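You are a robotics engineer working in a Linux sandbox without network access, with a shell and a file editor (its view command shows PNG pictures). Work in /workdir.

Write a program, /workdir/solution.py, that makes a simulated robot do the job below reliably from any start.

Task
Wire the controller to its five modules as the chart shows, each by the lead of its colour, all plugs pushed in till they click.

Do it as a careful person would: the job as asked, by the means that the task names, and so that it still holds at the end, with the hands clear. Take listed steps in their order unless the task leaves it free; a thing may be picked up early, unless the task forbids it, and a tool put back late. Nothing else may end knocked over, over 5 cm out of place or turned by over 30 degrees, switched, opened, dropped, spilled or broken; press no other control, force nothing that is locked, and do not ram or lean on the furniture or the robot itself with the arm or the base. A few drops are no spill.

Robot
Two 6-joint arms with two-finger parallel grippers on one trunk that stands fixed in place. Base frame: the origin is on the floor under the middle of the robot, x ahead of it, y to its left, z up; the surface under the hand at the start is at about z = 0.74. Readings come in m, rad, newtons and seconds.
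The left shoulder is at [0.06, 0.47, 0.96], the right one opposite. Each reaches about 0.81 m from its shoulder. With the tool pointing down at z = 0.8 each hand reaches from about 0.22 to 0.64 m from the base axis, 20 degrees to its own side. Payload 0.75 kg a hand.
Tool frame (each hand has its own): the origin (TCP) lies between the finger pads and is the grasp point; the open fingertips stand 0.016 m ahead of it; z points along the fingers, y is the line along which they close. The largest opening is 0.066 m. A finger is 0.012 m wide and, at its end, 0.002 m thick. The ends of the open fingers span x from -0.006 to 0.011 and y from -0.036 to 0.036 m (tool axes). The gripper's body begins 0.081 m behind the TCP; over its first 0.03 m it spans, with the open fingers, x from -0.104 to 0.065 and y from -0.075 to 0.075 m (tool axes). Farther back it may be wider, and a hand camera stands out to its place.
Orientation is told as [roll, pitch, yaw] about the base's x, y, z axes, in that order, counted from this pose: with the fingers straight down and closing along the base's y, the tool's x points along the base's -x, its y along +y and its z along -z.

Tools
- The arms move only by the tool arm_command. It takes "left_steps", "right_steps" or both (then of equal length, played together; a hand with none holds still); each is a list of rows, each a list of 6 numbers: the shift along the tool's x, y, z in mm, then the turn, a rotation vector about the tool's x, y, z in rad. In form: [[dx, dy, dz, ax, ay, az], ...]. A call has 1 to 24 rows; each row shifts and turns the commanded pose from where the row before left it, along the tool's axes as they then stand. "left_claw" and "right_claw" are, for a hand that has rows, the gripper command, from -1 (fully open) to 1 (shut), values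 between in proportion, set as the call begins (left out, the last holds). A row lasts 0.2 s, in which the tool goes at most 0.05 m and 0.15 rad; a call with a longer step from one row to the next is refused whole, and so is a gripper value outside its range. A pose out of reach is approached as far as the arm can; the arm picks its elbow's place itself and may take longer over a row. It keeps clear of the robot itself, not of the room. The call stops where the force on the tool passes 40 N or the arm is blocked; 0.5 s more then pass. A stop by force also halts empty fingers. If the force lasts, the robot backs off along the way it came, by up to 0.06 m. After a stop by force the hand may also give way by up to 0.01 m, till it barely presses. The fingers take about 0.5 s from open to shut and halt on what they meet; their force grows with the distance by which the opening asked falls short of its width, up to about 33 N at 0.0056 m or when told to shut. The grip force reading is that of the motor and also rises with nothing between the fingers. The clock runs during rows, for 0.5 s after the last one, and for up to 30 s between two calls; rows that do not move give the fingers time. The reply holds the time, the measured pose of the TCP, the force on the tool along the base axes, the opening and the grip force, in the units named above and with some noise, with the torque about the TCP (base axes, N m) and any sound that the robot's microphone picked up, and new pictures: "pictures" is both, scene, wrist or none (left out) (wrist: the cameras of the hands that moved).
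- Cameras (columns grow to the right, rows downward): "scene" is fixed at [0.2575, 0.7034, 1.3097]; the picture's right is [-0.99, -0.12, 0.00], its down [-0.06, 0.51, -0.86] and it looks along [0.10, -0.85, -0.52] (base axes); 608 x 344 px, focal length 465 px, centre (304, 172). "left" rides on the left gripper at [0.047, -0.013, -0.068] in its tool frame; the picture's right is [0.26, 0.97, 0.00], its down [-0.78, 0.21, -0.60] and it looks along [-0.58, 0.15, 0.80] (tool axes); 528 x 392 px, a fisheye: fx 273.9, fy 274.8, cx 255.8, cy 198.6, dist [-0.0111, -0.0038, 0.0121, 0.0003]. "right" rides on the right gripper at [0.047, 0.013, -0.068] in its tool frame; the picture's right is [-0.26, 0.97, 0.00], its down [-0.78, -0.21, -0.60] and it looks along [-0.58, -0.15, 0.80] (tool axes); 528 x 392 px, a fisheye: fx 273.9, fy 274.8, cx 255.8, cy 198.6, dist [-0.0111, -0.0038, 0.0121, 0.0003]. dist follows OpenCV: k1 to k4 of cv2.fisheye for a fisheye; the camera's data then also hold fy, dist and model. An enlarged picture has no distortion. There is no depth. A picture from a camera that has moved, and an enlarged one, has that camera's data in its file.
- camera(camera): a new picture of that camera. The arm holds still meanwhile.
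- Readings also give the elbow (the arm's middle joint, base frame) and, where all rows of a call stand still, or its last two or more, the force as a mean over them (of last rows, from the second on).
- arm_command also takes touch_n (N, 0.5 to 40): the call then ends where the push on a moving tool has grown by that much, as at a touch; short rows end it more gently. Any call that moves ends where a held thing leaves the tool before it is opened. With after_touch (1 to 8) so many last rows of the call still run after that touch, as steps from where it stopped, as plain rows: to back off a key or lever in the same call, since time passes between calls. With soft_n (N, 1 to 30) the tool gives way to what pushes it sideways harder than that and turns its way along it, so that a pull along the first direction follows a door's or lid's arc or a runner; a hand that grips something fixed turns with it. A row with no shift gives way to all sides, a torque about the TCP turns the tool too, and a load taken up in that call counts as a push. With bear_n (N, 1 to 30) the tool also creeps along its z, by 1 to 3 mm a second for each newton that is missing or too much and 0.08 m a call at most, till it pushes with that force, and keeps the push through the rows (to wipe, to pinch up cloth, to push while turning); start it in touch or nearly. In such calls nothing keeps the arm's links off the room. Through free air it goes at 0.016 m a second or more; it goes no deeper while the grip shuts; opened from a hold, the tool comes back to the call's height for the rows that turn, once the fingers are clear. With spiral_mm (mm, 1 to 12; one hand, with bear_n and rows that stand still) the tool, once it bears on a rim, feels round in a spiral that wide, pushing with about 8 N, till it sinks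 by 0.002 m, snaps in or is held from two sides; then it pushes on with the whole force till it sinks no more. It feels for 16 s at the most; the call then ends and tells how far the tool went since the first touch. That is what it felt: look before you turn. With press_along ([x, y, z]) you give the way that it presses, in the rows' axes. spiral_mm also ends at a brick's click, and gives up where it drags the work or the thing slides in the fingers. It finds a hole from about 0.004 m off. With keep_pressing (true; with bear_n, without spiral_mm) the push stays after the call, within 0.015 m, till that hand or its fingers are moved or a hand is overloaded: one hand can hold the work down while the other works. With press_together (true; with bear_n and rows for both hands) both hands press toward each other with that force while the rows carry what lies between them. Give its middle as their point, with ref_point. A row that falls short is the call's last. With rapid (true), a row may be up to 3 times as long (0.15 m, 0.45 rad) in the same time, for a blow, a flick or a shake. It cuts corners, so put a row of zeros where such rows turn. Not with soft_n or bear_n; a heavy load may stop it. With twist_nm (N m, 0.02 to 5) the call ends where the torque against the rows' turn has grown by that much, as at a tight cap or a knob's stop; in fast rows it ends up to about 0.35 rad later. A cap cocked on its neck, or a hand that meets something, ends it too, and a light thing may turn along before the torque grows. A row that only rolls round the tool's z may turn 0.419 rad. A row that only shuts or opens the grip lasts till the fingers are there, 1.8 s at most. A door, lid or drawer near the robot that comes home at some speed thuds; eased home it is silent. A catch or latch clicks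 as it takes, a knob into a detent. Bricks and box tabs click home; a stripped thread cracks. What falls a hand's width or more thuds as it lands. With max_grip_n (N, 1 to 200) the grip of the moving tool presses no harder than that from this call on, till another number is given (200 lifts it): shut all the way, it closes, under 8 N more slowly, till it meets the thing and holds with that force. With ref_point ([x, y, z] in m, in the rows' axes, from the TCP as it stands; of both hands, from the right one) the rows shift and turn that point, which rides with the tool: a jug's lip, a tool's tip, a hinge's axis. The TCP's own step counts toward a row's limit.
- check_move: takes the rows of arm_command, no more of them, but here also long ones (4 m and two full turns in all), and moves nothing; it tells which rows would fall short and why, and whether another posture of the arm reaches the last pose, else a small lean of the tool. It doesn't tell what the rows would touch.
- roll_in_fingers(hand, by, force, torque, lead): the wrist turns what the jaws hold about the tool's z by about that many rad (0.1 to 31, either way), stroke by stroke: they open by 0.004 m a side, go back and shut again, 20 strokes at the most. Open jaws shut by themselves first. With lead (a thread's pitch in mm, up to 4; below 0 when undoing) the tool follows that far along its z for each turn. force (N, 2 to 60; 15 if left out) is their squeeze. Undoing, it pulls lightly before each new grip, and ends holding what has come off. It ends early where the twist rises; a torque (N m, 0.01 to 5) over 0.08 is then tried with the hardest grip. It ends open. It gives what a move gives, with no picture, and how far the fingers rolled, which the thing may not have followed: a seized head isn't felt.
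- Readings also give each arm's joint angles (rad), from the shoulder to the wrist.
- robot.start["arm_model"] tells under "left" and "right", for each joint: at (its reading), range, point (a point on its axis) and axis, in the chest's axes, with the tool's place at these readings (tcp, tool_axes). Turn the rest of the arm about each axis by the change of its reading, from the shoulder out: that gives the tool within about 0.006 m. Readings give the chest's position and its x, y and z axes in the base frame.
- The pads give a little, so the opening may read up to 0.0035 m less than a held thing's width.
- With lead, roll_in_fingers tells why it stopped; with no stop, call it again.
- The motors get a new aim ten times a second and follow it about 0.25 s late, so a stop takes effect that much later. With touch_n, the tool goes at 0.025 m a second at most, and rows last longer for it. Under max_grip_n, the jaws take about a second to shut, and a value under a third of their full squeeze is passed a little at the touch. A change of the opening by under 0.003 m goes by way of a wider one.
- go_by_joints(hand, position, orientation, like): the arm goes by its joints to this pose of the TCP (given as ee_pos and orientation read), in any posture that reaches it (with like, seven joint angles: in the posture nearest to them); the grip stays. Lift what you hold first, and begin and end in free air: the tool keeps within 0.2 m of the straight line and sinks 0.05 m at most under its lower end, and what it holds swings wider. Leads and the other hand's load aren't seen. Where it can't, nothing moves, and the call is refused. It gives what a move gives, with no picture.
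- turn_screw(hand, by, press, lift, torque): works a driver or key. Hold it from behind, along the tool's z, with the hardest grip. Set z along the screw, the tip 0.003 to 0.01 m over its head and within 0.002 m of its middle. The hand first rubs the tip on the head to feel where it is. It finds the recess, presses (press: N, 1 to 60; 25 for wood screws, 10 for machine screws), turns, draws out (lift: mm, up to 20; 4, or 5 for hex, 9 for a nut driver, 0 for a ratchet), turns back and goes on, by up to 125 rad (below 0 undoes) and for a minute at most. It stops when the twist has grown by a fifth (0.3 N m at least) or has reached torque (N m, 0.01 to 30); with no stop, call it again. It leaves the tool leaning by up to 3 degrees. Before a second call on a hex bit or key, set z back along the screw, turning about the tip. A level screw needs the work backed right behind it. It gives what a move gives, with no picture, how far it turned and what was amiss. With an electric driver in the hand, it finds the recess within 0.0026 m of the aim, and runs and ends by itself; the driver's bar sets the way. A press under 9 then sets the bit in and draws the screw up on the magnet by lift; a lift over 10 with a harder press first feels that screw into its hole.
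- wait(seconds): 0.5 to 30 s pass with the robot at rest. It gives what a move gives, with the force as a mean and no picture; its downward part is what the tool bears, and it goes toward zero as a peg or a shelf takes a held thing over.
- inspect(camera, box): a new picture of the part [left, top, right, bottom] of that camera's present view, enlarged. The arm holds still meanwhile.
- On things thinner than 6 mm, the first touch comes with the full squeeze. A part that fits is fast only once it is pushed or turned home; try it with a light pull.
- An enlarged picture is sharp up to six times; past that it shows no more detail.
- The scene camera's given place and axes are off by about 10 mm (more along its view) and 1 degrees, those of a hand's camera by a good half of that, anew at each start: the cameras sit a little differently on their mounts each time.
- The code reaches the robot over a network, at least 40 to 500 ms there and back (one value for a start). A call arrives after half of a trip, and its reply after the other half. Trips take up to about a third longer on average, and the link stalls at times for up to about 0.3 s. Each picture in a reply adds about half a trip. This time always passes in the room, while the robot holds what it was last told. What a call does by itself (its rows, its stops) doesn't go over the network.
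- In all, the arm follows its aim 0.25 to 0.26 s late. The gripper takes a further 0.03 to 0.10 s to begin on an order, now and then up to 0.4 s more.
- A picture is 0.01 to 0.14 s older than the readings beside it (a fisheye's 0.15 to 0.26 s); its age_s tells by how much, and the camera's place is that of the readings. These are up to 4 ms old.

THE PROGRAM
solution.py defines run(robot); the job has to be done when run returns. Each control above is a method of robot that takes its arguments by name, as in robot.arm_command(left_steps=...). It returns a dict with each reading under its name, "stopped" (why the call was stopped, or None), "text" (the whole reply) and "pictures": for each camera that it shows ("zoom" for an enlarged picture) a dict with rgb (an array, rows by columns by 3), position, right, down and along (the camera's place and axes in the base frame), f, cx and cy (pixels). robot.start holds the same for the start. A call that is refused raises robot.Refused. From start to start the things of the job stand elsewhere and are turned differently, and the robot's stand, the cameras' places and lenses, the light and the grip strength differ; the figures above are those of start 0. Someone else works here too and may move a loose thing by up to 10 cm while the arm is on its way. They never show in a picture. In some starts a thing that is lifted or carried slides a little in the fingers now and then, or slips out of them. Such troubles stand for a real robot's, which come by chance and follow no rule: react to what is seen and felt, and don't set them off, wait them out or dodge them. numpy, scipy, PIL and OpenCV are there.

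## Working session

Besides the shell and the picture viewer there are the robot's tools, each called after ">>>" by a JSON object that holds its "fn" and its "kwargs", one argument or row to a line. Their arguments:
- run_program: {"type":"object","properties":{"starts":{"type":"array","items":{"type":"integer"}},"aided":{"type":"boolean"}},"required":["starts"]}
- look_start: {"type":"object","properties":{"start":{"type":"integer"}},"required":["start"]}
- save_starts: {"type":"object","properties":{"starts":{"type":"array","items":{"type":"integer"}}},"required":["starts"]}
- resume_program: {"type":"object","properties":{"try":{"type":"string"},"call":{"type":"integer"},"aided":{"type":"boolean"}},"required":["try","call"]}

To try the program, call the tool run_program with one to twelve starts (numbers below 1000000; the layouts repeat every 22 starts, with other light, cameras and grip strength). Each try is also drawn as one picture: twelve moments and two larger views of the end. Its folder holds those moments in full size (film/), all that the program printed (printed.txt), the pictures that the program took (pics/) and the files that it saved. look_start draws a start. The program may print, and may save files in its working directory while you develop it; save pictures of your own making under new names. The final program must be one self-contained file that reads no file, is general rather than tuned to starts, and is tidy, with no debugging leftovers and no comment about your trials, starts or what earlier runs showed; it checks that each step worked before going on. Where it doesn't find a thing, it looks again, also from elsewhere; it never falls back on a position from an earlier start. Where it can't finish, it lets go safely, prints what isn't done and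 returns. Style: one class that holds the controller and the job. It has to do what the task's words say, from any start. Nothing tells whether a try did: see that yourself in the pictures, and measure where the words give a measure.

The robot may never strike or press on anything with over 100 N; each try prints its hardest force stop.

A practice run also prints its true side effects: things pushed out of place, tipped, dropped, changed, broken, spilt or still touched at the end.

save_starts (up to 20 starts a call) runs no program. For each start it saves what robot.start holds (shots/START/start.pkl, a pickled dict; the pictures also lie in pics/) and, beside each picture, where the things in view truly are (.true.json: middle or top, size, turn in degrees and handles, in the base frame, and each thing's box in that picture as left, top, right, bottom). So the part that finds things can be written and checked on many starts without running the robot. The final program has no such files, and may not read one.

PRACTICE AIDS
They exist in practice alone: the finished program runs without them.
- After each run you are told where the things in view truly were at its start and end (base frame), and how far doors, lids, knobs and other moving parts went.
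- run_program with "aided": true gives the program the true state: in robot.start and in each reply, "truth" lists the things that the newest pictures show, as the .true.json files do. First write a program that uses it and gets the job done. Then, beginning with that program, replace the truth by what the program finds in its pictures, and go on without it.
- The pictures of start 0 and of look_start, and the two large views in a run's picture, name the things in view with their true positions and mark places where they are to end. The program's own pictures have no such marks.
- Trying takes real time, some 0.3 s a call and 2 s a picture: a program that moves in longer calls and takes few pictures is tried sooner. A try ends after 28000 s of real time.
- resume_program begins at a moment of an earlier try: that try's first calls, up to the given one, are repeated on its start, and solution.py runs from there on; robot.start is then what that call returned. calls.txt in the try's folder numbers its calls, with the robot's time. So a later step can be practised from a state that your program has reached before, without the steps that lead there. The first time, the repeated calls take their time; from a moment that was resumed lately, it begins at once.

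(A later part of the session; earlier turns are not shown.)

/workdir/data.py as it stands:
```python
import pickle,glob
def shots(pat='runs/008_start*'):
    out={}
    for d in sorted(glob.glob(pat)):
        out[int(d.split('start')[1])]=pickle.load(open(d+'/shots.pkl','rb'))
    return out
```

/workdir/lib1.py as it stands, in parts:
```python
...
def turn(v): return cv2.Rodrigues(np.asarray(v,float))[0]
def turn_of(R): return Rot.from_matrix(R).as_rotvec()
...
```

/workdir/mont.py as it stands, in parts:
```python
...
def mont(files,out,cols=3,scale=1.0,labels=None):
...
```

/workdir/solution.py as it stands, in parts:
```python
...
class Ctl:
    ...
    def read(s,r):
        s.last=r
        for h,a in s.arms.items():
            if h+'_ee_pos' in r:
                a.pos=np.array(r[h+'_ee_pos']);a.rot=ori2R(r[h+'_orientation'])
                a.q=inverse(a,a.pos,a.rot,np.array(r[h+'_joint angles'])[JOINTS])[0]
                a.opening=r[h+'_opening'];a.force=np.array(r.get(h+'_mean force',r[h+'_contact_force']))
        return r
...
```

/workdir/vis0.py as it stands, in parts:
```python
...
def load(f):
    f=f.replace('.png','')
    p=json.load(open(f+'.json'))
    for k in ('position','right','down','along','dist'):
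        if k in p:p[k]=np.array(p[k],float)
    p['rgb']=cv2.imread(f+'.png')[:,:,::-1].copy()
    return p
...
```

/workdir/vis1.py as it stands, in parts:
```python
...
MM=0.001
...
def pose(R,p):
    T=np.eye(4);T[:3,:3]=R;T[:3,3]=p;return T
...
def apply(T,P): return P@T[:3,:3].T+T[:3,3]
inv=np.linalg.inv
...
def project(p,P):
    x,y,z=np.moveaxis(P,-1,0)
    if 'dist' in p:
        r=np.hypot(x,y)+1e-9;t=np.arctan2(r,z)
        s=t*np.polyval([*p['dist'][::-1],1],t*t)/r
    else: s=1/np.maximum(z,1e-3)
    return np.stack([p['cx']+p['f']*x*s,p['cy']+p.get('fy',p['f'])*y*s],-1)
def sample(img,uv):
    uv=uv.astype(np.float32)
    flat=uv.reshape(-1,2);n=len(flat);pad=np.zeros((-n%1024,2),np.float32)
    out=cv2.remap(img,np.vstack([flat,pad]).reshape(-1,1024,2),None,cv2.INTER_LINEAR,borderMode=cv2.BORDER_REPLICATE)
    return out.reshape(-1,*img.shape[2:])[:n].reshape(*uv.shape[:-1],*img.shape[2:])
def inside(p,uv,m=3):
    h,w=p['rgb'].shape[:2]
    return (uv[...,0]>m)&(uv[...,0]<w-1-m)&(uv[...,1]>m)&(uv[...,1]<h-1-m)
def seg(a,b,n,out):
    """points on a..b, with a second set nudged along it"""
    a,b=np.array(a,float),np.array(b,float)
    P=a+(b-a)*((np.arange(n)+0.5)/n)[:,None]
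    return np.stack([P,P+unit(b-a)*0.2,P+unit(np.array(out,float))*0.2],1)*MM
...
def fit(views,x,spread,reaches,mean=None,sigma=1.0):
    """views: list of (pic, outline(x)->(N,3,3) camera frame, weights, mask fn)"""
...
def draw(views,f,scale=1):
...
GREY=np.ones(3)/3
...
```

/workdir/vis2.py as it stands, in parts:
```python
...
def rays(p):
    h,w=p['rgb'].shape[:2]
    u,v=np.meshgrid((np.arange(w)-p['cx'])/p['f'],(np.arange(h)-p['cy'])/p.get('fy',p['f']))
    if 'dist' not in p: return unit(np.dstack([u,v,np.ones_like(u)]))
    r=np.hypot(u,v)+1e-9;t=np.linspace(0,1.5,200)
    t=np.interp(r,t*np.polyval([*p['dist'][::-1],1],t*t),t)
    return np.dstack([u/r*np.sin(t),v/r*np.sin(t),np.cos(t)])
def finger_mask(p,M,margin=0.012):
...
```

View /workdir/tmp/m.png

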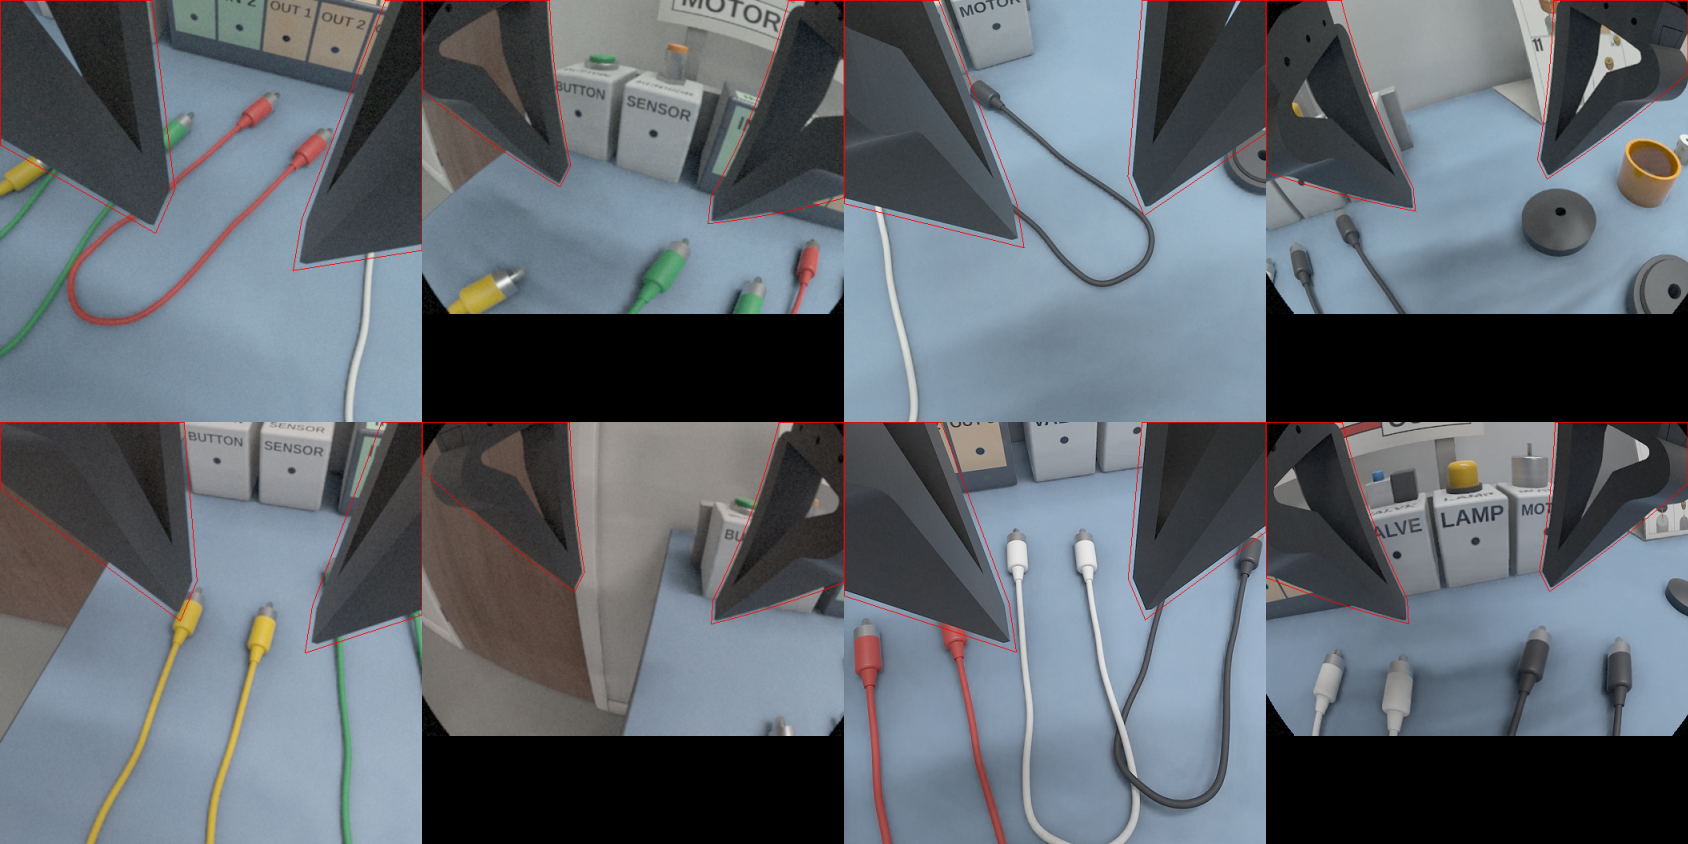

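```bash
cd /workdir && cat >> vis2.py <<'E'
def prep(p,M):
    p['M']=M;p['T']=pose(p['rot'],p['pos'])@M
    p['mask']=finger_mask(p,M)
    if 'dist' in p: p['mask']|=(rays(p)[...,2]<np.cos(1.07)).astype(np.uint8)
    return p
def rectify(p,T,P):
    C=apply(inv(T),P);uv=project(p,C)
    ok=inside(p,uv,1)&(C[...,2]>0.01)&(sample(p['mask'],uv)==0)
    return sample(p['rgb'].astype(np.float32),uv),ok
E
cat > t3.py <<'E'
from vis2 import *
import data,mont
D=data.shots();MT=pickle.load(open('tmp/mounts.pkl','rb'));ims=[]
Y,Z=np.meshgrid(np.arange(0.42,-0.35,-0.001),np.arange(0.86,0.70,-0.001))
P=np.dstack([Y*0+0.525,Y,Z])
for s in D:
  for h in ('left','right'):
    p=[prep(p,MT[s,h]) for p in D[s][0] if p['hand']==h and p['tag']=='survey'][0]
    im,ok=rectify(p,p['T'],P)
    ims.append((im*ok[...,None]).astype(np.uint8)[:,:,::-1])
mont.mont(ims,'tmp/m.png',2,1)
E
python3 t3.py
```

```text
(no output)
```

View /workdir/tmp/m.png

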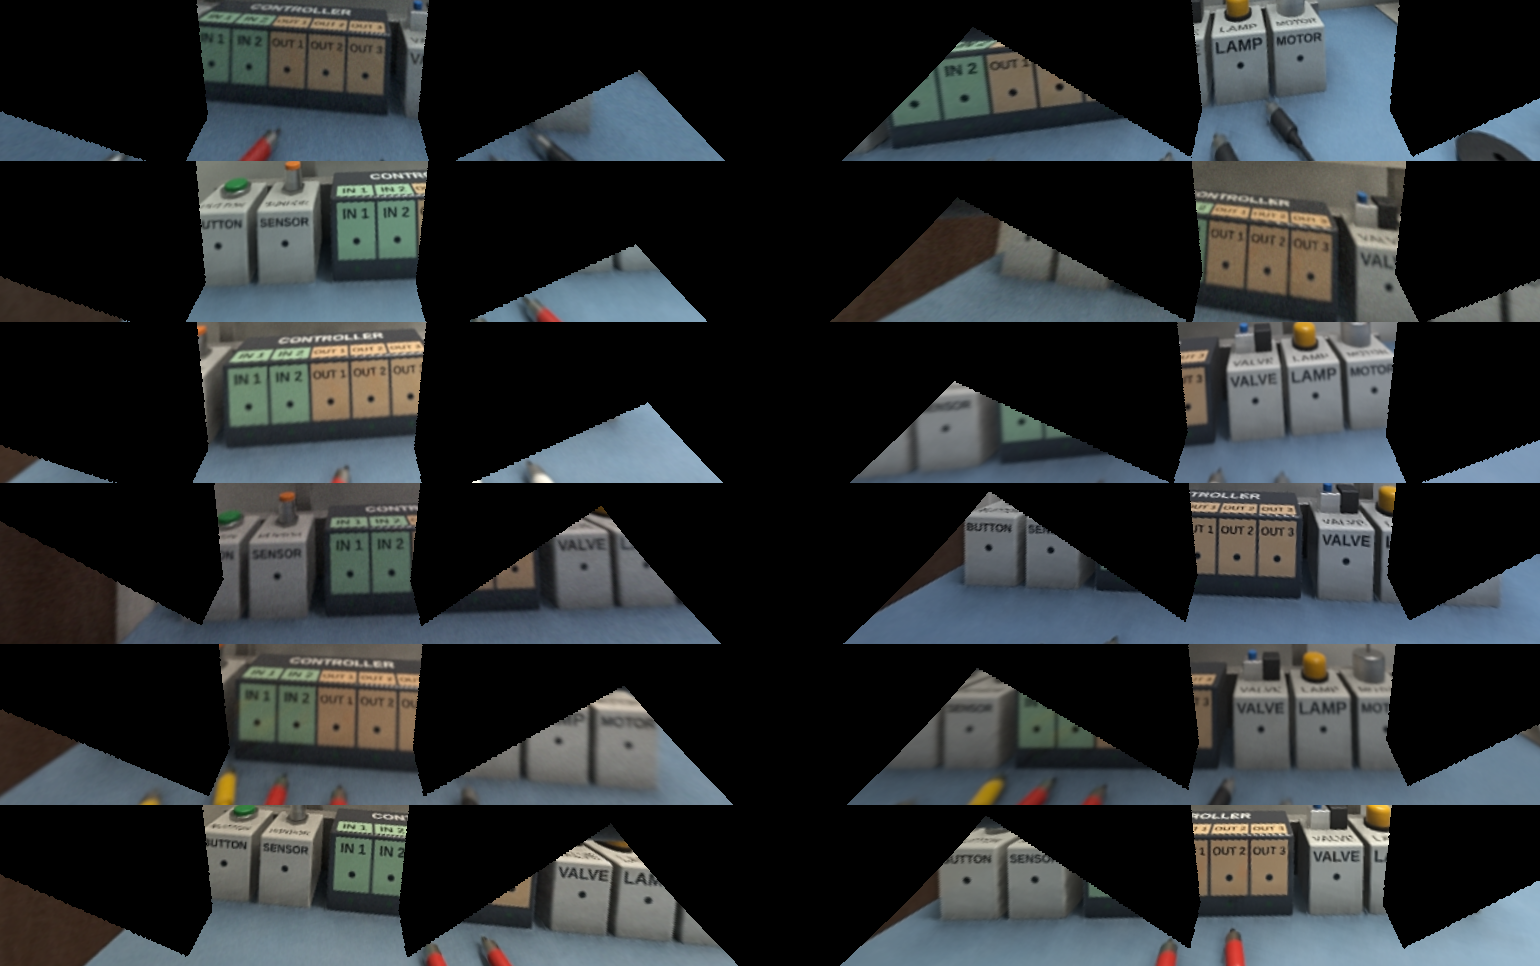

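```bash
cd /workdir && cat >> vis2.py <<'E'
SOCKETS={'BUTTON':214.,'SENSOR':149.,'IN 1':80.,'IN 2':40.,'OUT 1':0.,'OUT 2':-40.,'OUT 3':-80.,'VALVE':-147.,'LAMP':-209.,'MOTOR':-270.}
G0=dict(r=3.2,pw=18.5,pb=-18.,pt=38.,mw=27.,cb=-38.,mb=-38.,px=0.,mx=0.,cx=0.,mz=0.,**SOCKETS)
def ring(c,r,n):
    a=(np.arange(n)+0.5)*2*np.pi/n;d=np.c_[0*a,np.cos(a),np.sin(a)];P=np.array(c)+r*d
    return np.stack([P,P+0.2*np.cross([1,0,0],d),P+0.2*d],1)*MM
BLUE=np.array([-1,0,1.])
def rail_edges(g=G0):
    out=[]
    for name in SOCKETS:
        y=g[name]
        if name[:2] in('IN','OU'):
            w,b,t,x=g['pw'],g['pb'],g['pt'],g['px']
            out+=[(ring([x,y,0],g['r'],12),-GREY)]
            out+=[(seg([x,y+s*w,b],[x,y+s*w,t],7,[0,s,0]),GREY) for s in(-1,1)]
            out+=[(seg([x,y-w,b],[x,y+w,b],6,[0,0,-1]),GREY),(seg([x,y-w,t],[x,y+w,t],6,[0,0,1]),GREY)]
            out+=[(seg([g['cx'],y-20,g['cb']],[g['cx'],y+20,g['cb']],5,[0,0,-1]),-GREY)]
        else:
            w,x=g['mw'],g['mx']
            out+=[(ring([x,y,g['mz']],g['r'],12),-GREY)]
            out+=[(seg([x,y-w+5,g['mb']],[x,y+w-5,g['mb']],8,[0,0,-1]),np.array([1.,0,-0.4]))]
    return np.concatenate([o for o,_ in out]),np.concatenate([np.tile(w,(len(o),1)) for o,w in out])
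def face_pattern():
    Y,Z=[a.ravel() for a in np.meshgrid(np.arange(-330,275,6.),np.arange(-58,36,6.))]
    C=np.tile([90.,120,150],(len(Y),1));use=Z<-38
    C[(Z>-38)&(Y>-300)&(Y<243)]=[35,40,50]
    use|=(Y>-300)&(Y<243)
    for name,y in SOCKETS.items():
        if name[:2] in('IN','OU'): C[(abs(Y-y)<20.1)&(Z>-18)]=[100,150,115] if name[0]=='I' else [160,130,100]
        else: C[(abs(Y-y)<28)&(Z>-38)]=[140,143,145]
    return np.c_[0*Y,Y,Z][use]*MM,tones(C[use])
def tones(c):
    l=np.log(c+8.)
    return np.stack([l.mean(-1)*0.4,l[...,0]-l[...,2],(l[...,1]-(l[...,0]+l[...,2])/2)*2],-1)
def about(c,x):
    R=turn(x[3:6]);return pose(R,c+x[:3]-R@c)
def find_rail(p,rail,ys):
    P,want=face_pattern()
    img=tones(cv2.GaussianBlur(p['rgb'].astype(np.float32),(0,0),p['f']/140)).astype(np.float32)
    T=p['T'];best=(-1,)
    for pitch in np.radians(np.arange(-8,8.1,1.6)):
      for roll in np.radians(np.arange(-6,6.1,3)):
        Tc=about(T[:3,3],np.array([0,0,0,roll,pitch,0]))@T
        C=apply(inv(Tc),apply(rail,P)[None]+ys[:,None,None]*[0,1,0]);uv=project(p,C)
        w=(inside(p,uv)&(sample(p['mask'],uv)==0))/(np.linalg.norm(C,axis=-1)+0.1)**2
        w=w[...,None];n=w.sum(1,keepdims=True)+1e-9
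        a=sample(img,uv);a=a-(a*w).sum(1,keepdims=True)/n;b=want-(want*w).sum(1,keepdims=True)/n
        sc=(a*b*w).sum((1,2))/np.sqrt((a*a*w).sum((1,2))*(b*b*w).sum((1,2))+1e-9)*np.minimum(1,(w>0).sum((1,2))/250)
        i=np.argmax(sc)
        if sc[i]>best[0]: best=(sc[i],ys[i],Tc)
    return best
def fit_rail(p,T,rail,spread,reaches,g=G0):
    E,w=rail_edges(g);E=apply(rail,E)
    views=[(p,lambda x:apply(inv(about(T[:3,3],x)@T),E),w,p['mask'])]
    f=fit(views,np.zeros(6),spread,reaches);f.T=about(T[:3,3],f.x)@T
    return f,views
E
cat > t3.py <<'E'
from vis2 import *
import data,mont
D=data.shots();MT=pickle.load(open('tmp/mounts.pkl','rb'));ims=[];out={}
rail=pose(np.eye(3),[0.525,0,0.778])
for s in D:
  for h in ('left','right'):
    p=[prep(p,MT[s,h]) for p in D[s][0] if p['hand']==h and p['tag']=='survey'][0]
    t=time.time();sc,y,T=find_rail(p,rail,np.arange(-0.15,0.25,0.006))
    r=pose(np.eye(3),[0.525,y,0.778])
    f,v=fit_rail(p,T,r,np.r_[[0.012]*3,[0.04]*3],[10,8,6,5,4,3])
    d=f.T@inv(p['T'])
    print(s,h,round(sc,2),round(y,3),(f.T[:3,3]-p['T'][:3,3]-[0,y,0])*1000,np.degrees(turn_of(d[:3,:3])),f.hits,f.seen,round(time.time()-t,2))
    ims+=[i[::-1,::-1] for i in draw(v,f)];out[s,h]=(y,f.T)
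pickle.dump(out,open('tmp/surv.pkl','wb'))
mont.mont(ims,'tmp/m.png',3,1)
E
python3 t3.py
```

```text
1 left 0.93 0.126 [  -2.5404 -134.9692   -4.722 ] [-2.8902  0.1575  2.0127] 213 213 0.89
1 right 0.82 0.21 [   2.2758 -202.8723  -10.959 ] [ 6.6524  2.0639 -1.2722] 101 203 0.93
12 left 0.87 -0.006 [ 5.8127 12.9595 -5.6686] [ 1.7089  0.0993 -0.534 ] 142 142 0.92
12 right 0.83 -0.06 [ 1.623  50.2153 -6.6518] [-6.7479 -4.5903  1.7444] 160 216 0.92
18 left 0.91 0.102 [  0.5263 -91.3046  -8.1494] [ 2.629  -0.5899 -1.4702] 205 206 0.97
18 right 0.8 0.102 [ -2.4382 -86.1933  -4.2239] [ 3.7573 -0.2761 -1.9386] 155 155 0.9
3 left 0.87 0.0 [ 1.7788  7.6787 -9.0054] [ 1.4433 -2.6796 -0.5521] 186 186 0.92
3 right 0.89 -0.018 [ 3.5968  5.6514 -4.7117] [-1.394   0.8289  1.1634] 189 189 0.93
6 left 0.87 0.066 [ -3.1743 -76.2895  -5.6302] [-3.2766 -1.5472  0.5745] 203 238 0.91
6 right 0.74 0.078 [ -2.2986 -83.2124  -4.1201] [ 0.767  -1.4038  1.0677] 170 170 0.91
8 left 0.82 -0.024 [ 1.3813 11.8254 -0.7463] [-3.4402  2.0421  2.2467] 181 181 0.93
8 right 0.89 0.0 [ 6.5336  4.2396 -3.2527] [-0.2244  1.8376 -1.149 ] 171 171 0.94
```

View /workdir/tmp/m.png

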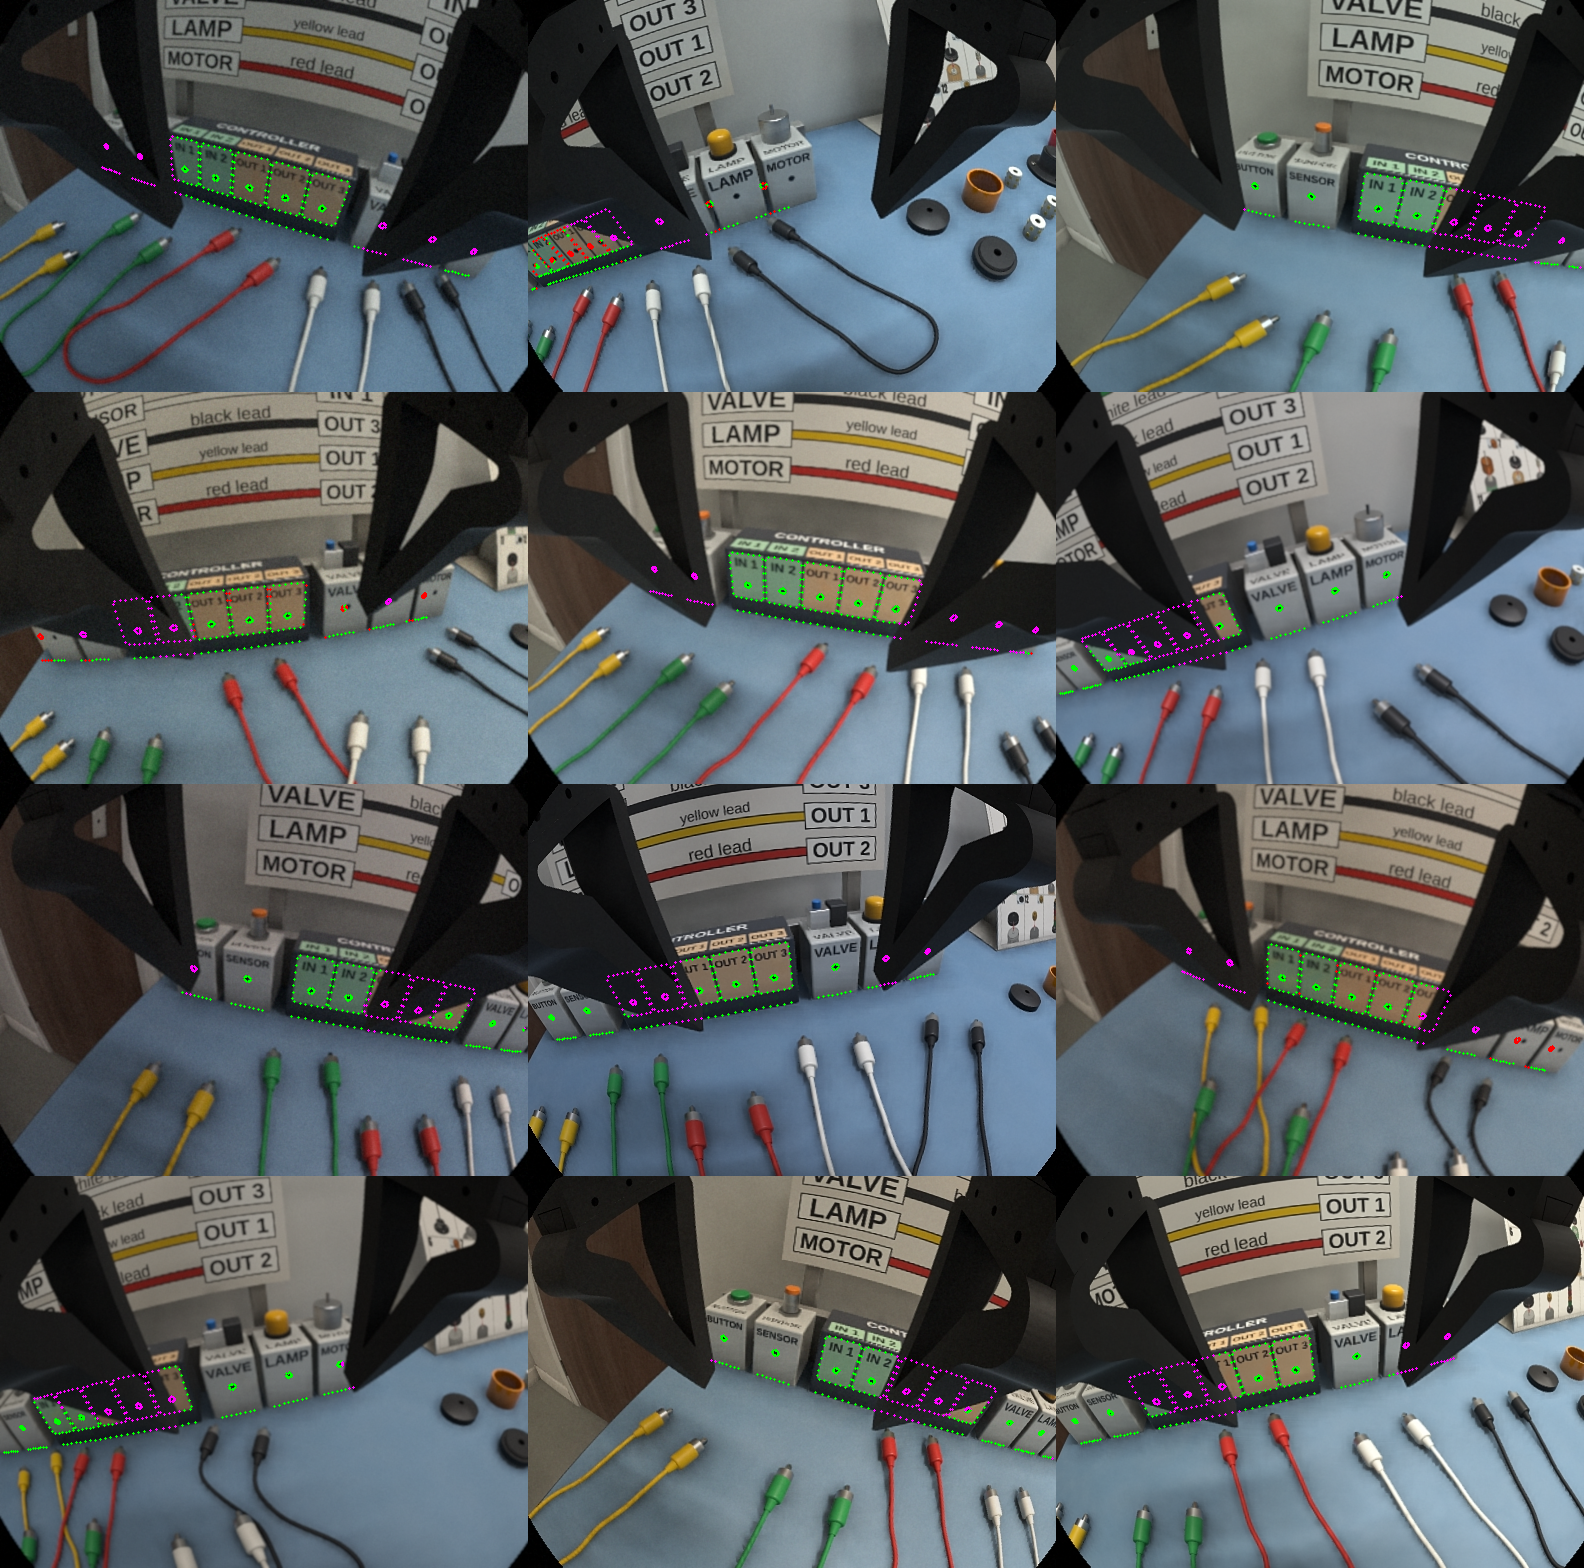

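```bash
cd /workdir && cat > t4.py <<'E'
from vis2 import *
import data,mont
from scipy.optimize import least_squares
D=data.shots();MT=pickle.load(open('tmp/mounts.pkl','rb'));ims=[];O=[]
rail=pose(np.eye(3),[0.525,0,0.778])
Y0={1:0.135,12:-0.015,18:0.09,3:-0.007,6:0.08,8:-0.008}
for s in D:
  for h in ('left','right'):
    for p in [prep(p,MT[s,h]) for p in D[s][0] if p['hand']==h and p['tag'] in('survey','rail')]:
      r=pose(np.eye(3),[0.525,Y0[s],0.778]);best=None
      sc,y,T=find_rail(p,r,np.arange(-0.03,0.031,0.004))
      T=pose(np.eye(3),[0,-y,0])@T
      k=p['f']/274*(1 if p['tag']=='survey' else 1.3)
      f,v=fit_rail(p,T,r,np.r_[[0.012]*3,[0.04]*3],[int(k*a) for a in [12,12,10,8,6]]+[5,4,3])
      f,v=fit_rail(p,f.T,r,np.r_[[0.012]*3,[0.04]*3],[8,6,5,4,3])
      d=f.T@inv(p['T'])
      if f.seen>40 and f.hits>0.6*f.seen: O.append((s,h,p,r,f))
      else: print('bad',s,h,p['pos'],f.hits,f.seen)
pickle.dump(O,open('tmp/railfits.pkl','wb'))
E
python3 t4.py; cat > t5.py <<'E'
from vis2 import *
from scipy.optimize import least_squares
import scipy.sparse as sp
O=pickle.load(open('tmp/railfits.pkl','rb'))
keys=[k for k in G0 if k not in('IN 1','OUT 3','px','OUT 1')]
g=dict(G0)
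for it in range(3):
    for i,(s,h,p,r,f) in enumerate(O):
        O[i]=(s,h,p,r,fit_rail(p,f.T,r,np.r_[[0.012]*3,[0.04]*3],[8,6,5,4],g)[0])
    Hs=np.eye(len(keys))*0.01;bs=np.zeros(len(keys));allr=[]
    E0=rail_edges(g)[0][:,0];dE=[rail_edges({**g,k:g[k]+0.01})[0][:,0] for k in keys]
    for s,h,p,r,f in O:
        ok,e,n,_=f.obs[0]
        def res(x,E): return ((project(p,apply(inv(about(f.T[:3,3],x)@f.T)@r,E))-e)*n).sum(1)[ok]
        r0=res(np.zeros(6),E0);w=1/(1+(r0/0.6)**2)
        Jx=np.stack([(res(d,E0)-r0)/1e-5 for d in np.eye(6)*1e-5],1)*w[:,None]
        Jg=np.stack([(res(np.zeros(6),E)-r0)/0.01 for E in dE],1)*w[:,None]
        Q=np.eye(len(r0))-Jx@np.linalg.pinv(Jx)
        Hs+=Jg.T@Q@Jg;bs+=Jg.T@Q@(r0*w);allr.append(r0)
    d=-np.linalg.solve(Hs,bs)
    for k,v in zip(keys,d): g[k]+=v
    print({k:round(float(g[k]),2) for k in keys},np.median(np.abs(np.concatenate(allr))))
for s,h,p,r,f in O:
    Tt=f.T@inv(p['M']);Tr=pose(p['rot'],p['pos']);E=inv(Tr)@Tt
    print(s,h[0],p['pos'].round(2),'Z' if 'dist' not in p else ' ','base',((Tt[:3,3]-Tr[:3,3])*1000).round(1),np.degrees(turn_of(Tt[:3,:3]@Tr[:3,:3].T)).round(1),'tool',(E[:3,3]*1000).round(1),np.degrees(turn_of(E[:3,:3])).round(1),f.hits,f.seen)
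pickle.dump(O,open('tmp/railfits2.pkl','wb'))
E
python3 t5.py
```

```text
bad 1 right [ 0.4415 -0.201   0.8112] 14 30
bad 1 right [ 0.4415 -0.201   0.8112] 5 20
bad 1 right [ 0.4407 -0.0995  0.8091] 51 86
bad 1 right [ 0.4407 -0.0995  0.8091] 36 37
bad 12 left [0.4392 0.2787 0.8115] 1 12
bad 12 left [0.4392 0.2787 0.8115] 5 11
bad 12 left [0.4414 0.1609 0.8096] 40 40
bad 12 right [ 0.4399 -0.2     0.81  ] 32 40
bad 12 right [ 0.4388 -0.0982  0.8087] 56 103
bad 18 left [0.4385 0.2796 0.8096] 39 39
bad 18 left [0.4385 0.2796 0.8096] 39 39
bad 18 right [ 0.4413 -0.1995  0.8129] 22 22
bad 3 left [0.44   0.2779 0.8103] 15 15
bad 3 left [0.44   0.2779 0.8103] 0 3
bad 3 left [0.4377 0.1614 0.8089] 40 40
bad 6 left [0.4404 0.2803 0.8087] 37 37
bad 6 right [ 0.4416 -0.1993  0.8128] 21 21
bad 8 left [0.4413 0.2767 0.8109] 27 31
bad 8 left [0.4413 0.2767 0.8109] 0 2
bad 8 left [0.4387 0.1591 0.809 ] 32 40
{'r': 3.2, 'pw': 18.51, 'pb': -18.1, 'pt': 38.14, 'mw': 27.1, 'cb': -39.91, 'mb': -38.42, 'mx': -0.07, 'cx': 0.58, 'mz': 0.07, 'BUTTON': 214.32, 'SENSOR': 149.57, 'IN 2': 39.99, 'OUT 2': -39.99, 'VALVE': -147.67, 'LAMP': -209.63, 'MOTOR': -271.3} 0.17937597252393023
{'r': 3.2, 'pw': 18.51, 'pb': -18.14, 'pt': 38.17, 'mw': 27.05, 'cb': -40.48, 'mb': -38.54, 'mx': -0.14, 'cx': 0.73, 'mz': 0.13, 'BUTTON': 214.44, 'SENSOR': 149.74, 'IN 2': 39.98, 'OUT 2': -39.99, 'VALVE': -147.83, 'LAMP': -209.83, 'MOTOR': -271.78} 0.135054690963003
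{'r': 3.2, 'pw': 18.51, 'pb': -18.16, 'pt': 38.18, 'mw': 27.07, 'cb': -40.93, 'mb': -38.58, 'mx': -0.17, 'cx': 1.09, 'mz': 0.15, 'BUTTON': 214.43, 'SENSOR': 149.78, 'IN 2': 39.99, 'OUT 2': -39.99, 'VALVE': -147.86, 'LAMP': -209.87, 'MOTOR': -271.89} 0.12765914177178017
1 l [0.36 0.08 0.9 ]   base [-0.6 -3.3 -3.4] [-2.4  1.1  2.7] tool [ 1.7 -3.3  3. ] [ 1.3  1.1 -3.4] 213 213
1 l [0.44 0.28 0.81]   base [ 0.6 -2.9 -5.1] [-2.6 -0.9  3.5] tool [ 1.2 -2.9  5. ] [ 1.2 -0.9 -4.1] 68 68
1 l [0.44 0.28 0.81] Z base [ 0.6 -3.2 -5.9] [-2.7 -1.6  3.4] tool [ 1.5 -3.2  5.8] [ 1.4 -1.6 -4.1] 48 48
1 l [0.44 0.16 0.81]   base [ 0.2 -3.9 -5.1] [-2.4  0.1  3.6] tool [ 1.5 -4.   4.8] [ 1.   0.1 -4.2] 149 149
1 l [0.44 0.16 0.81] Z base [ 0.3 -4.2 -5.2] [-2.4  0.1  3.6] tool [ 1.5 -4.2  5. ] [ 1.   0.1 -4.2] 124 140
1 l [0.44 0.04 0.81]   base [ 0.6 -4.5 -4.1] [-2.3  0.8  3.3] tool [ 0.8 -4.5  4.1] [ 1.1  0.8 -3.9] 123 123
1 l [0.44 0.04 0.81] Z base [ 0.7 -5.2 -5. ] [-2.3  0.4  3.5] tool [ 1.1 -5.2  5. ] [ 1.   0.3 -4.1] 105 116
1 r [ 0.36 -0.08  0.9 ]   base [  1.1 -12.7  -5. ] [ 2.9  3.8 -6.1] tool [  0.6 -12.7   5.1] [-0.7  3.9  6.7] 182 183
1 r [ 0.44 -0.    0.81]   base [ -2.7 -20.8  -5. ] [ 6.1  1.8 -1.1] tool [  4.3 -20.8   3.6] [-5.4  1.8  3.1] 77 98
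1 r [ 0.44 -0.    0.81] Z base [ -1.8 -18.4  -7. ] [ 4.8  1.5 -2.5] tool [  4.1 -18.4   5.9] [-3.7  1.4  4. ] 40 40
12 l [0.36 0.08 0.9 ]   base [ 5.5  1.1 -3.5] [ 1.3  0.5 -1. ] tool [-4.   1.1  5.1] [-0.9  0.5  1.4] 142 142
12 l [0.44 0.16 0.81]   base [ 4.2 -1.4 -5.5] [ 1.7  0.2 -0.1] tool [-2.  -1.4  6.6] [-1.6  0.2  0.7] 43 43
12 l [0.44 0.04 0.81]   base [ 3.9 -1.  -4.7] [ 1.6  0.3 -0.4] tool [-2.1 -1.   5.8] [-1.3  0.3  0.9] 118 118
12 l [0.44 0.04 0.81] Z base [ 4.3 -1.6 -4.4] [ 1.5  0.5 -0.4] tool [-2.5 -1.6  5.6] [-1.3  0.5  0.9] 102 115
12 r [ 0.36 -0.08  0.9 ]   base [2.8 9.9 1. ] [-2.6 -5.3  6.3] tool [-2.9  9.9 -0. ] [ 0.3 -5.3 -6.8] 216 216
12 r [ 0.44 -0.2   0.81]   base [  3.4 -39.7  -0.6] [-7.  -1.9  3.1] tool [ -2.8 -39.7   1.8] [ 5.6 -1.9 -5.3] 43 45
12 r [ 0.44 -0.1   0.81]   base [-1.1 11.1 -1.9] [-2.9 -5.2  7.3] tool [ 1.6 11.1  1.4] [ 0.3 -5.2 -7.9] 132 135
12 r [0.44 0.   0.81]   base [-1.2  9.9 -1.8] [-3.  -6.4  5.8] tool [1.7 9.9 1.3] [ 0.8 -6.4 -6.5] 185 185
12 r [0.44 0.   0.81] Z base [-1.8  9.5 -3.3] [-3.  -7.3  6. ] tool [2.8 9.5 2.5] [ 0.8 -7.3 -6.7] 146 149
18 l [0.36 0.08 0.9 ]   base [ 1.9  3.5 -4. ] [ 1.9  0.2 -2.4] tool [-0.5  3.5  4.4] [-1.   0.2  2.9] 204 204
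18 l [0.44 0.16 0.81]   base [ 3.   2.4 -6. ] [ 2.  -0.3 -2.8] tool [-0.8  2.5  6.6] [-1.  -0.3  3.3] 104 104
18 l [0.44 0.16 0.81] Z base [ 2.6  2.2 -5.8] [ 2.  -0.8 -2.7] tool [-0.5  2.2  6.3] [-1.  -0.8  3.2] 95 103
18 l [0.44 0.04 0.81]   base [ 3.1  2.4 -5.1] [ 2.1 -0.5 -2.3] tool [-1.2  2.3  5.9] [-1.2 -0.5  2.9] 154 154
18 l [0.44 0.04 0.81] Z base [ 3.1  2.1 -5.2] [ 2.  -0.7 -2.3] tool [-1.1  2.   6. ] [-1.1 -0.7  2.8] 125 141
18 r [ 0.36 -0.08  0.9 ]   base [-4.5  7.3 -1.3] [ 3.2  0.  -2.5] tool [ 4.8  7.2 -0.3] [-2.2  0.1  3.4] 154 154
18 r [ 0.44 -0.2   0.81]   base [-3.8  7.4 -2.6] [ 2.8 -1.5 -2.8] tool [4.5 7.4 1.2] [-1.7 -1.5  3.6] 40 40
18 r [ 0.44 -0.1   0.81]   base [-4.1  7.  -3. ] [ 3.3 -1.2 -2.2] tool [4.9 7.  1.4] [-2.3 -1.1  3.2] 61 61
18 r [ 0.44 -0.1   0.81] Z base [-4.2  6.8 -4.1] [ 3.4 -2.2 -2.4] tool [5.4 6.8 2.3] [-2.4 -2.2  3.4] 45 45
18 r [0.44 0.   0.81]   base [-4.6  4.8 -2. ] [ 3.3 -1.1 -2.2] tool [5.1 4.8 0.4] [-2.3 -1.1  3.2] 107 107
18 r [0.44 0.   0.81] Z base [-4.4  6.8 -3.4] [ 3.3 -1.7 -2.2] tool [5.4 6.8 1.7] [-2.4 -1.7  3.2] 98 99
3 l [0.36 0.08 0.9 ]   base [ 4.5  1.9 -3.8] [ 1.3 -2.2 -0.7] tool [-3.   1.9  5.1] [-1.  -2.2  1.1] 184 184
3 l [0.44 0.16 0.81]   base [ 3.8 -1.1 -5. ] [ 2.2 -1.6 -0.1] tool [-1.9 -1.1  6. ] [-2.1 -1.6  0.8] 58 58
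3 l [0.44 0.04 0.81]   base [ 1.9  1.7 -5.8] [ 1.5 -2.9 -0.6] tool [0.2 1.7 6.1] [-1.2 -2.9  1.1] 140 140
3 l [0.44 0.04 0.81] Z base [ 2.3  1.6 -5.8] [ 1.5 -2.8 -0.5] tool [-0.2  1.6  6.2] [-1.2 -2.8  1. ] 103 116
3 r [ 0.36 -0.08  0.9 ]   base [ 4.3 -2.  -3.9] [-1.2  1.4  1.4] tool [-2.8 -2.1  5.1] [ 0.7  1.4 -1.7] 189 189
3 r [ 0.44 -0.2   0.81]   base [ 2.  -2.2 -6.4] [-1.1 -0.2  1.2] tool [ 0.3 -2.2  6.7] [ 0.6 -0.2 -1.5] 69 69
3 r [ 0.44 -0.2   0.81] Z base [ 1.7 -3.  -8.4] [-1.2 -1.3  1.4] tool [ 1.3 -3.   8.5] [ 0.6 -1.3 -1.8] 43 43
3 r [ 0.44 -0.1   0.81]   base [ 2.6 -2.9 -5.4] [-0.9  0.4  1.5] tool [-0.6 -2.9  6. ] [ 0.4  0.4 -1.7] 117 117
3 r [ 0.44 -0.1   0.81] Z base [ 2.8 -3.1 -6.8] [-0.8 -0.5  1.9] tool [-0.4 -3.1  7.3] [ 0.1 -0.5 -2.1] 88 92
3 r [0.44 0.   0.81]   base [ 3.1 -2.7 -5.7] [-1.   0.6  1.7] tool [-0.9 -2.7  6.4] [ 0.3  0.6 -1.9] 205 205
3 r [0.44 0.   0.81] Z base [ 3.5 -1.9 -5.4] [-1.1  0.9  1.6] tool [-1.4 -1.9  6.2] [ 0.5  1.  -1.9] 131 147
6 l [0.36 0.08 0.9 ]   base [  3.  -10.4  -1.4] [-1.1 -0.1  3.1] tool [ -2.3 -10.3   2.4] [-0.  -0.1 -3.3] 235 235
6 l [0.44 0.28 0.81]   base [  2.  -10.6  -5.7] [-0.8 -1.   2.5] tool [  0.3 -10.6   6. ] [-0.1 -1.  -2.6] 58 58
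6 l [0.44 0.16 0.81]   base [ 1.2 -9.9 -4. ] [-0.8 -0.7  2.8] tool [ 0.2 -9.9  4.2] [-0.2 -0.7 -2.9] 119 119
6 l [0.44 0.16 0.81] Z base [ 1.2 -9.9 -4.7] [-0.9 -1.   2.6] tool [ 0.5 -9.9  4.8] [-0.1 -1.  -2.7] 99 106
6 l [0.44 0.04 0.81]   base [  1.3 -11.1  -3.2] [-0.7 -0.3  3.3] tool [ -0.2 -11.1   3.5] [-0.5 -0.3 -3.3] 158 158
6 l [0.44 0.04 0.81] Z base [  1.2 -11.6  -4. ] [-0.8 -0.8  3.2] tool [  0.2 -11.5   4.2] [-0.4 -0.8 -3.3] 133 140
6 r [ 0.36 -0.08  0.9 ]   base [-1.5 -1.8 -0.8] [ 0.7 -1.1  1.1] tool [ 1.7 -1.8  0.3] [-1.  -1.1 -0.7] 169 169
6 r [ 0.44 -0.2   0.81]   base [-3.1 -1.7 -3.2] [ 0.3 -2.2  1. ] tool [ 4.  -1.7  2. ] [-0.6 -2.2 -0.8] 56 56
6 r [ 0.44 -0.1   0.81]   base [-3.1 -2.1 -3.2] [ 0.7 -2.3  1.2] tool [ 4.  -2.1  2. ] [-1.  -2.3 -0.9] 66 66
6 r [ 0.44 -0.1   0.81] Z base [-3.2 -1.3 -5. ] [ 0.4 -3.2  0.7] tool [ 4.7 -1.3  3.7] [-0.6 -3.2 -0.5] 40 40
6 r [ 0.44 -0.    0.81]   base [-2.6 -2.3 -2.6] [ 0.8 -1.9  1. ] tool [ 3.4 -2.2  1.6] [-1.  -1.9 -0.7] 121 121
6 r [ 0.44 -0.    0.81] Z base [-3.1 -2.7 -3.9] [ 0.8 -2.6  1.1] tool [ 4.3 -2.7  2.6] [-1.1 -2.6 -0.8] 93 97
8 l [0.36 0.08 0.9 ]   base [-1.3  2.9 -2. ] [-3.3  2.6  2.4] tool [1.8 2.9 1.4] [ 2.3  2.6 -3.4] 181 181
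8 l [0.44 0.16 0.81]   base [-1.6  3.4 -4.7] [-3.5  0.5  3.2] tool [3.1 3.3 3.9] [ 2.2  0.5 -4.2] 87 87
8 l [0.44 0.04 0.81]   base [-2.3  2.5 -4.1] [-3.3  1.2  2.7] tool [3.7 2.4 3.1] [ 2.3  1.1 -3.6] 124 124
8 l [0.44 0.04 0.81] Z base [-2.4  2.7 -4.2] [-3.3  1.5  2.5] tool [3.7 2.5 3.1] [ 2.3  1.4 -3.5] 96 108
8 r [ 0.36 -0.08  0.9 ]   base [ 4.3 -4.8 -3.3] [-0.4  2.3 -1.3] tool [-3.  -4.8  4.6] [0.8 2.3 1.1] 171 171
8 r [ 0.44 -0.2   0.81]   base [ 3.  -3.8 -4.5] [-0.2  0.9 -1.7] tool [-1.2 -3.8  5.3] [0.8 0.9 1.5] 88 90
8 r [ 0.44 -0.2   0.81] Z base [ 2.5 -3.9 -7.6] [-0.1 -0.4 -1.4] tool [ 0.3 -3.9  8. ] [ 0.6 -0.4  1.2] 45 45
8 r [ 0.44 -0.1   0.81]   base [ 3.5 -3.9 -4.7] [-0.1  1.4 -1.2] tool [-1.7 -3.8  5.6] [0.5 1.4 1.1] 117 117
8 r [ 0.44 -0.1   0.81] Z base [ 3.5 -6.  -6.2] [ 0.1  0.  -0.5] tool [-1.2 -5.9  7. ] [0.1 0.  0.5] 70 74
8 r [0.44 0.   0.81]   base [ 4.2 -4.5 -4.5] [-0.2  1.3 -1. ] tool [-2.3 -4.5  5.7] [0.5 1.4 0.9] 187 188
8 r [0.44 0.   0.81] Z base [ 4.9 -3.2 -4.3] [-0.2  1.3 -1.1] tool [-3.  -3.2  5.7] [0.6 1.3 1. ] 129 145
```

```bash
cd /workdir && python3 - <<'E'
import re
s=open('vis2.py').read()
s=s.replace("SOCKETS={'BUTTON':214.,'SENSOR':149.,","SOCKETS={'BUTTON':214.5,'SENSOR':150.,").replace("'VALVE':-147.,'LAMP':-209.,'MOTOR':-270.}","'VALVE':-148.,'LAMP':-210.,'MOTOR':-272.}")
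s=s.replace("pb=-18.,pt=38.,mw=27.,cb=-38.,mb=-38.,","pb=-18.1,pt=38.1,mw=27.,cb=-40.3,mb=-38.6,")
open('vis2.py','w').write(s)
import pickle
D=pickle.load(open('runs/008_start18/shots.pkl','rb'))
for t in D[1]: print(t)
E
cat > build.sh <<'E'
#!/bin/bash
# usage: build.sh files...
cat "$@" | grep -v -E '^from (lib1|vis1|vis2|vis3|ctl2) import' > solution.py
E
chmod +x build.sh; cat runs/008_start18/calls.txt | head -20; ls runs/008_start18
```

```text
{'name': 'green plug', 'centre': [0.418, 0.209, 0.747], 'size': [0.015, 0.015, 0.05], 'yaw': -109.0, 'tilt': 90, 'foot_top_z': [0.74, 0.755]}
{'name': 'green plug', 'centre': [0.4, 0.157, 0.747], 'size': [0.015, 0.015, 0.05], 'yaw': -109.0, 'tilt': 90, 'foot_top_z': [0.74, 0.755]}
{'name': 'white plug', 'centre': [0.467, -0.022, 0.747], 'size': [0.015, 0.015, 0.05], 'yaw': -98.0, 'tilt': 90, 'foot_top_z': [0.74, 0.755]}
{'name': 'white plug', 'centre': [0.46, -0.075, 0.747], 'size': [0.015, 0.015, 0.05], 'yaw': -98.0, 'tilt': 90, 'foot_top_z': [0.74, 0.755]}
{'name': 'black plug', 'centre': [0.38, -0.118, 0.747], 'size': [0.015, 0.015, 0.05], 'yaw': -72.0, 'tilt': 90, 'foot_top_z': [0.74, 0.755]}
{'name': 'black plug', 'centre': [0.397, -0.169, 0.747], 'size': [0.015, 0.015, 0.05], 'yaw': -72.0, 'tilt': 90, 'foot_top_z': [0.74, 0.755]}
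{'name': 'yellow plug', 'centre': [0.414, 0.331, 0.747], 'size': [0.015, 0.015, 0.05], 'yaw': -110.0, 'tilt': 90, 'foot_top_z': [0.74, 0.755]}
{'name': 'yellow plug', 'centre': [0.396, 0.28, 0.747], 'size': [0.015, 0.015, 0.05], 'yaw': -110.0, 'tilt': 90, 'foot_top_z': [0.74, 0.755]}
{'name': 'red plug', 'centre': [0.469, 0.085, 0.747], 'size': [0.015, 0.015, 0.05], 'yaw': -112.0, 'tilt': 90, 'foot_top_z': [0.74, 0.755]}
{'name': 'red plug', 'centre': [0.449, 0.034, 0.747], 'size': [0.015, 0.015, 0.05], 'yaw': -112.0, 'tilt': 90, 'foot_top_z': [0.74, 0.755]}
1 2.2 s arm_command
2 3.0 s arm_command
3 4.4 s arm_command
4 4.5 s inspect
5 6.0 s arm_command
6 6.1 s inspect
7 7.6 s arm_command
8 8.8 s arm_command
9 8.9 s camera
10 11.0 s arm_command
11 11.8 s arm_command
12 12.6 s arm_command
13 13.4 s arm_command
14 13.6 s camera
15 13.7 s inspect
16 14.8 s arm_command
17 15.6 s arm_command
18 16.4 s arm_command
19 17.3 s arm_command
20 18.1 s arm_command
calls.txt
film
film.png
pics
printed.txt
shots.pkl
solution.py
```

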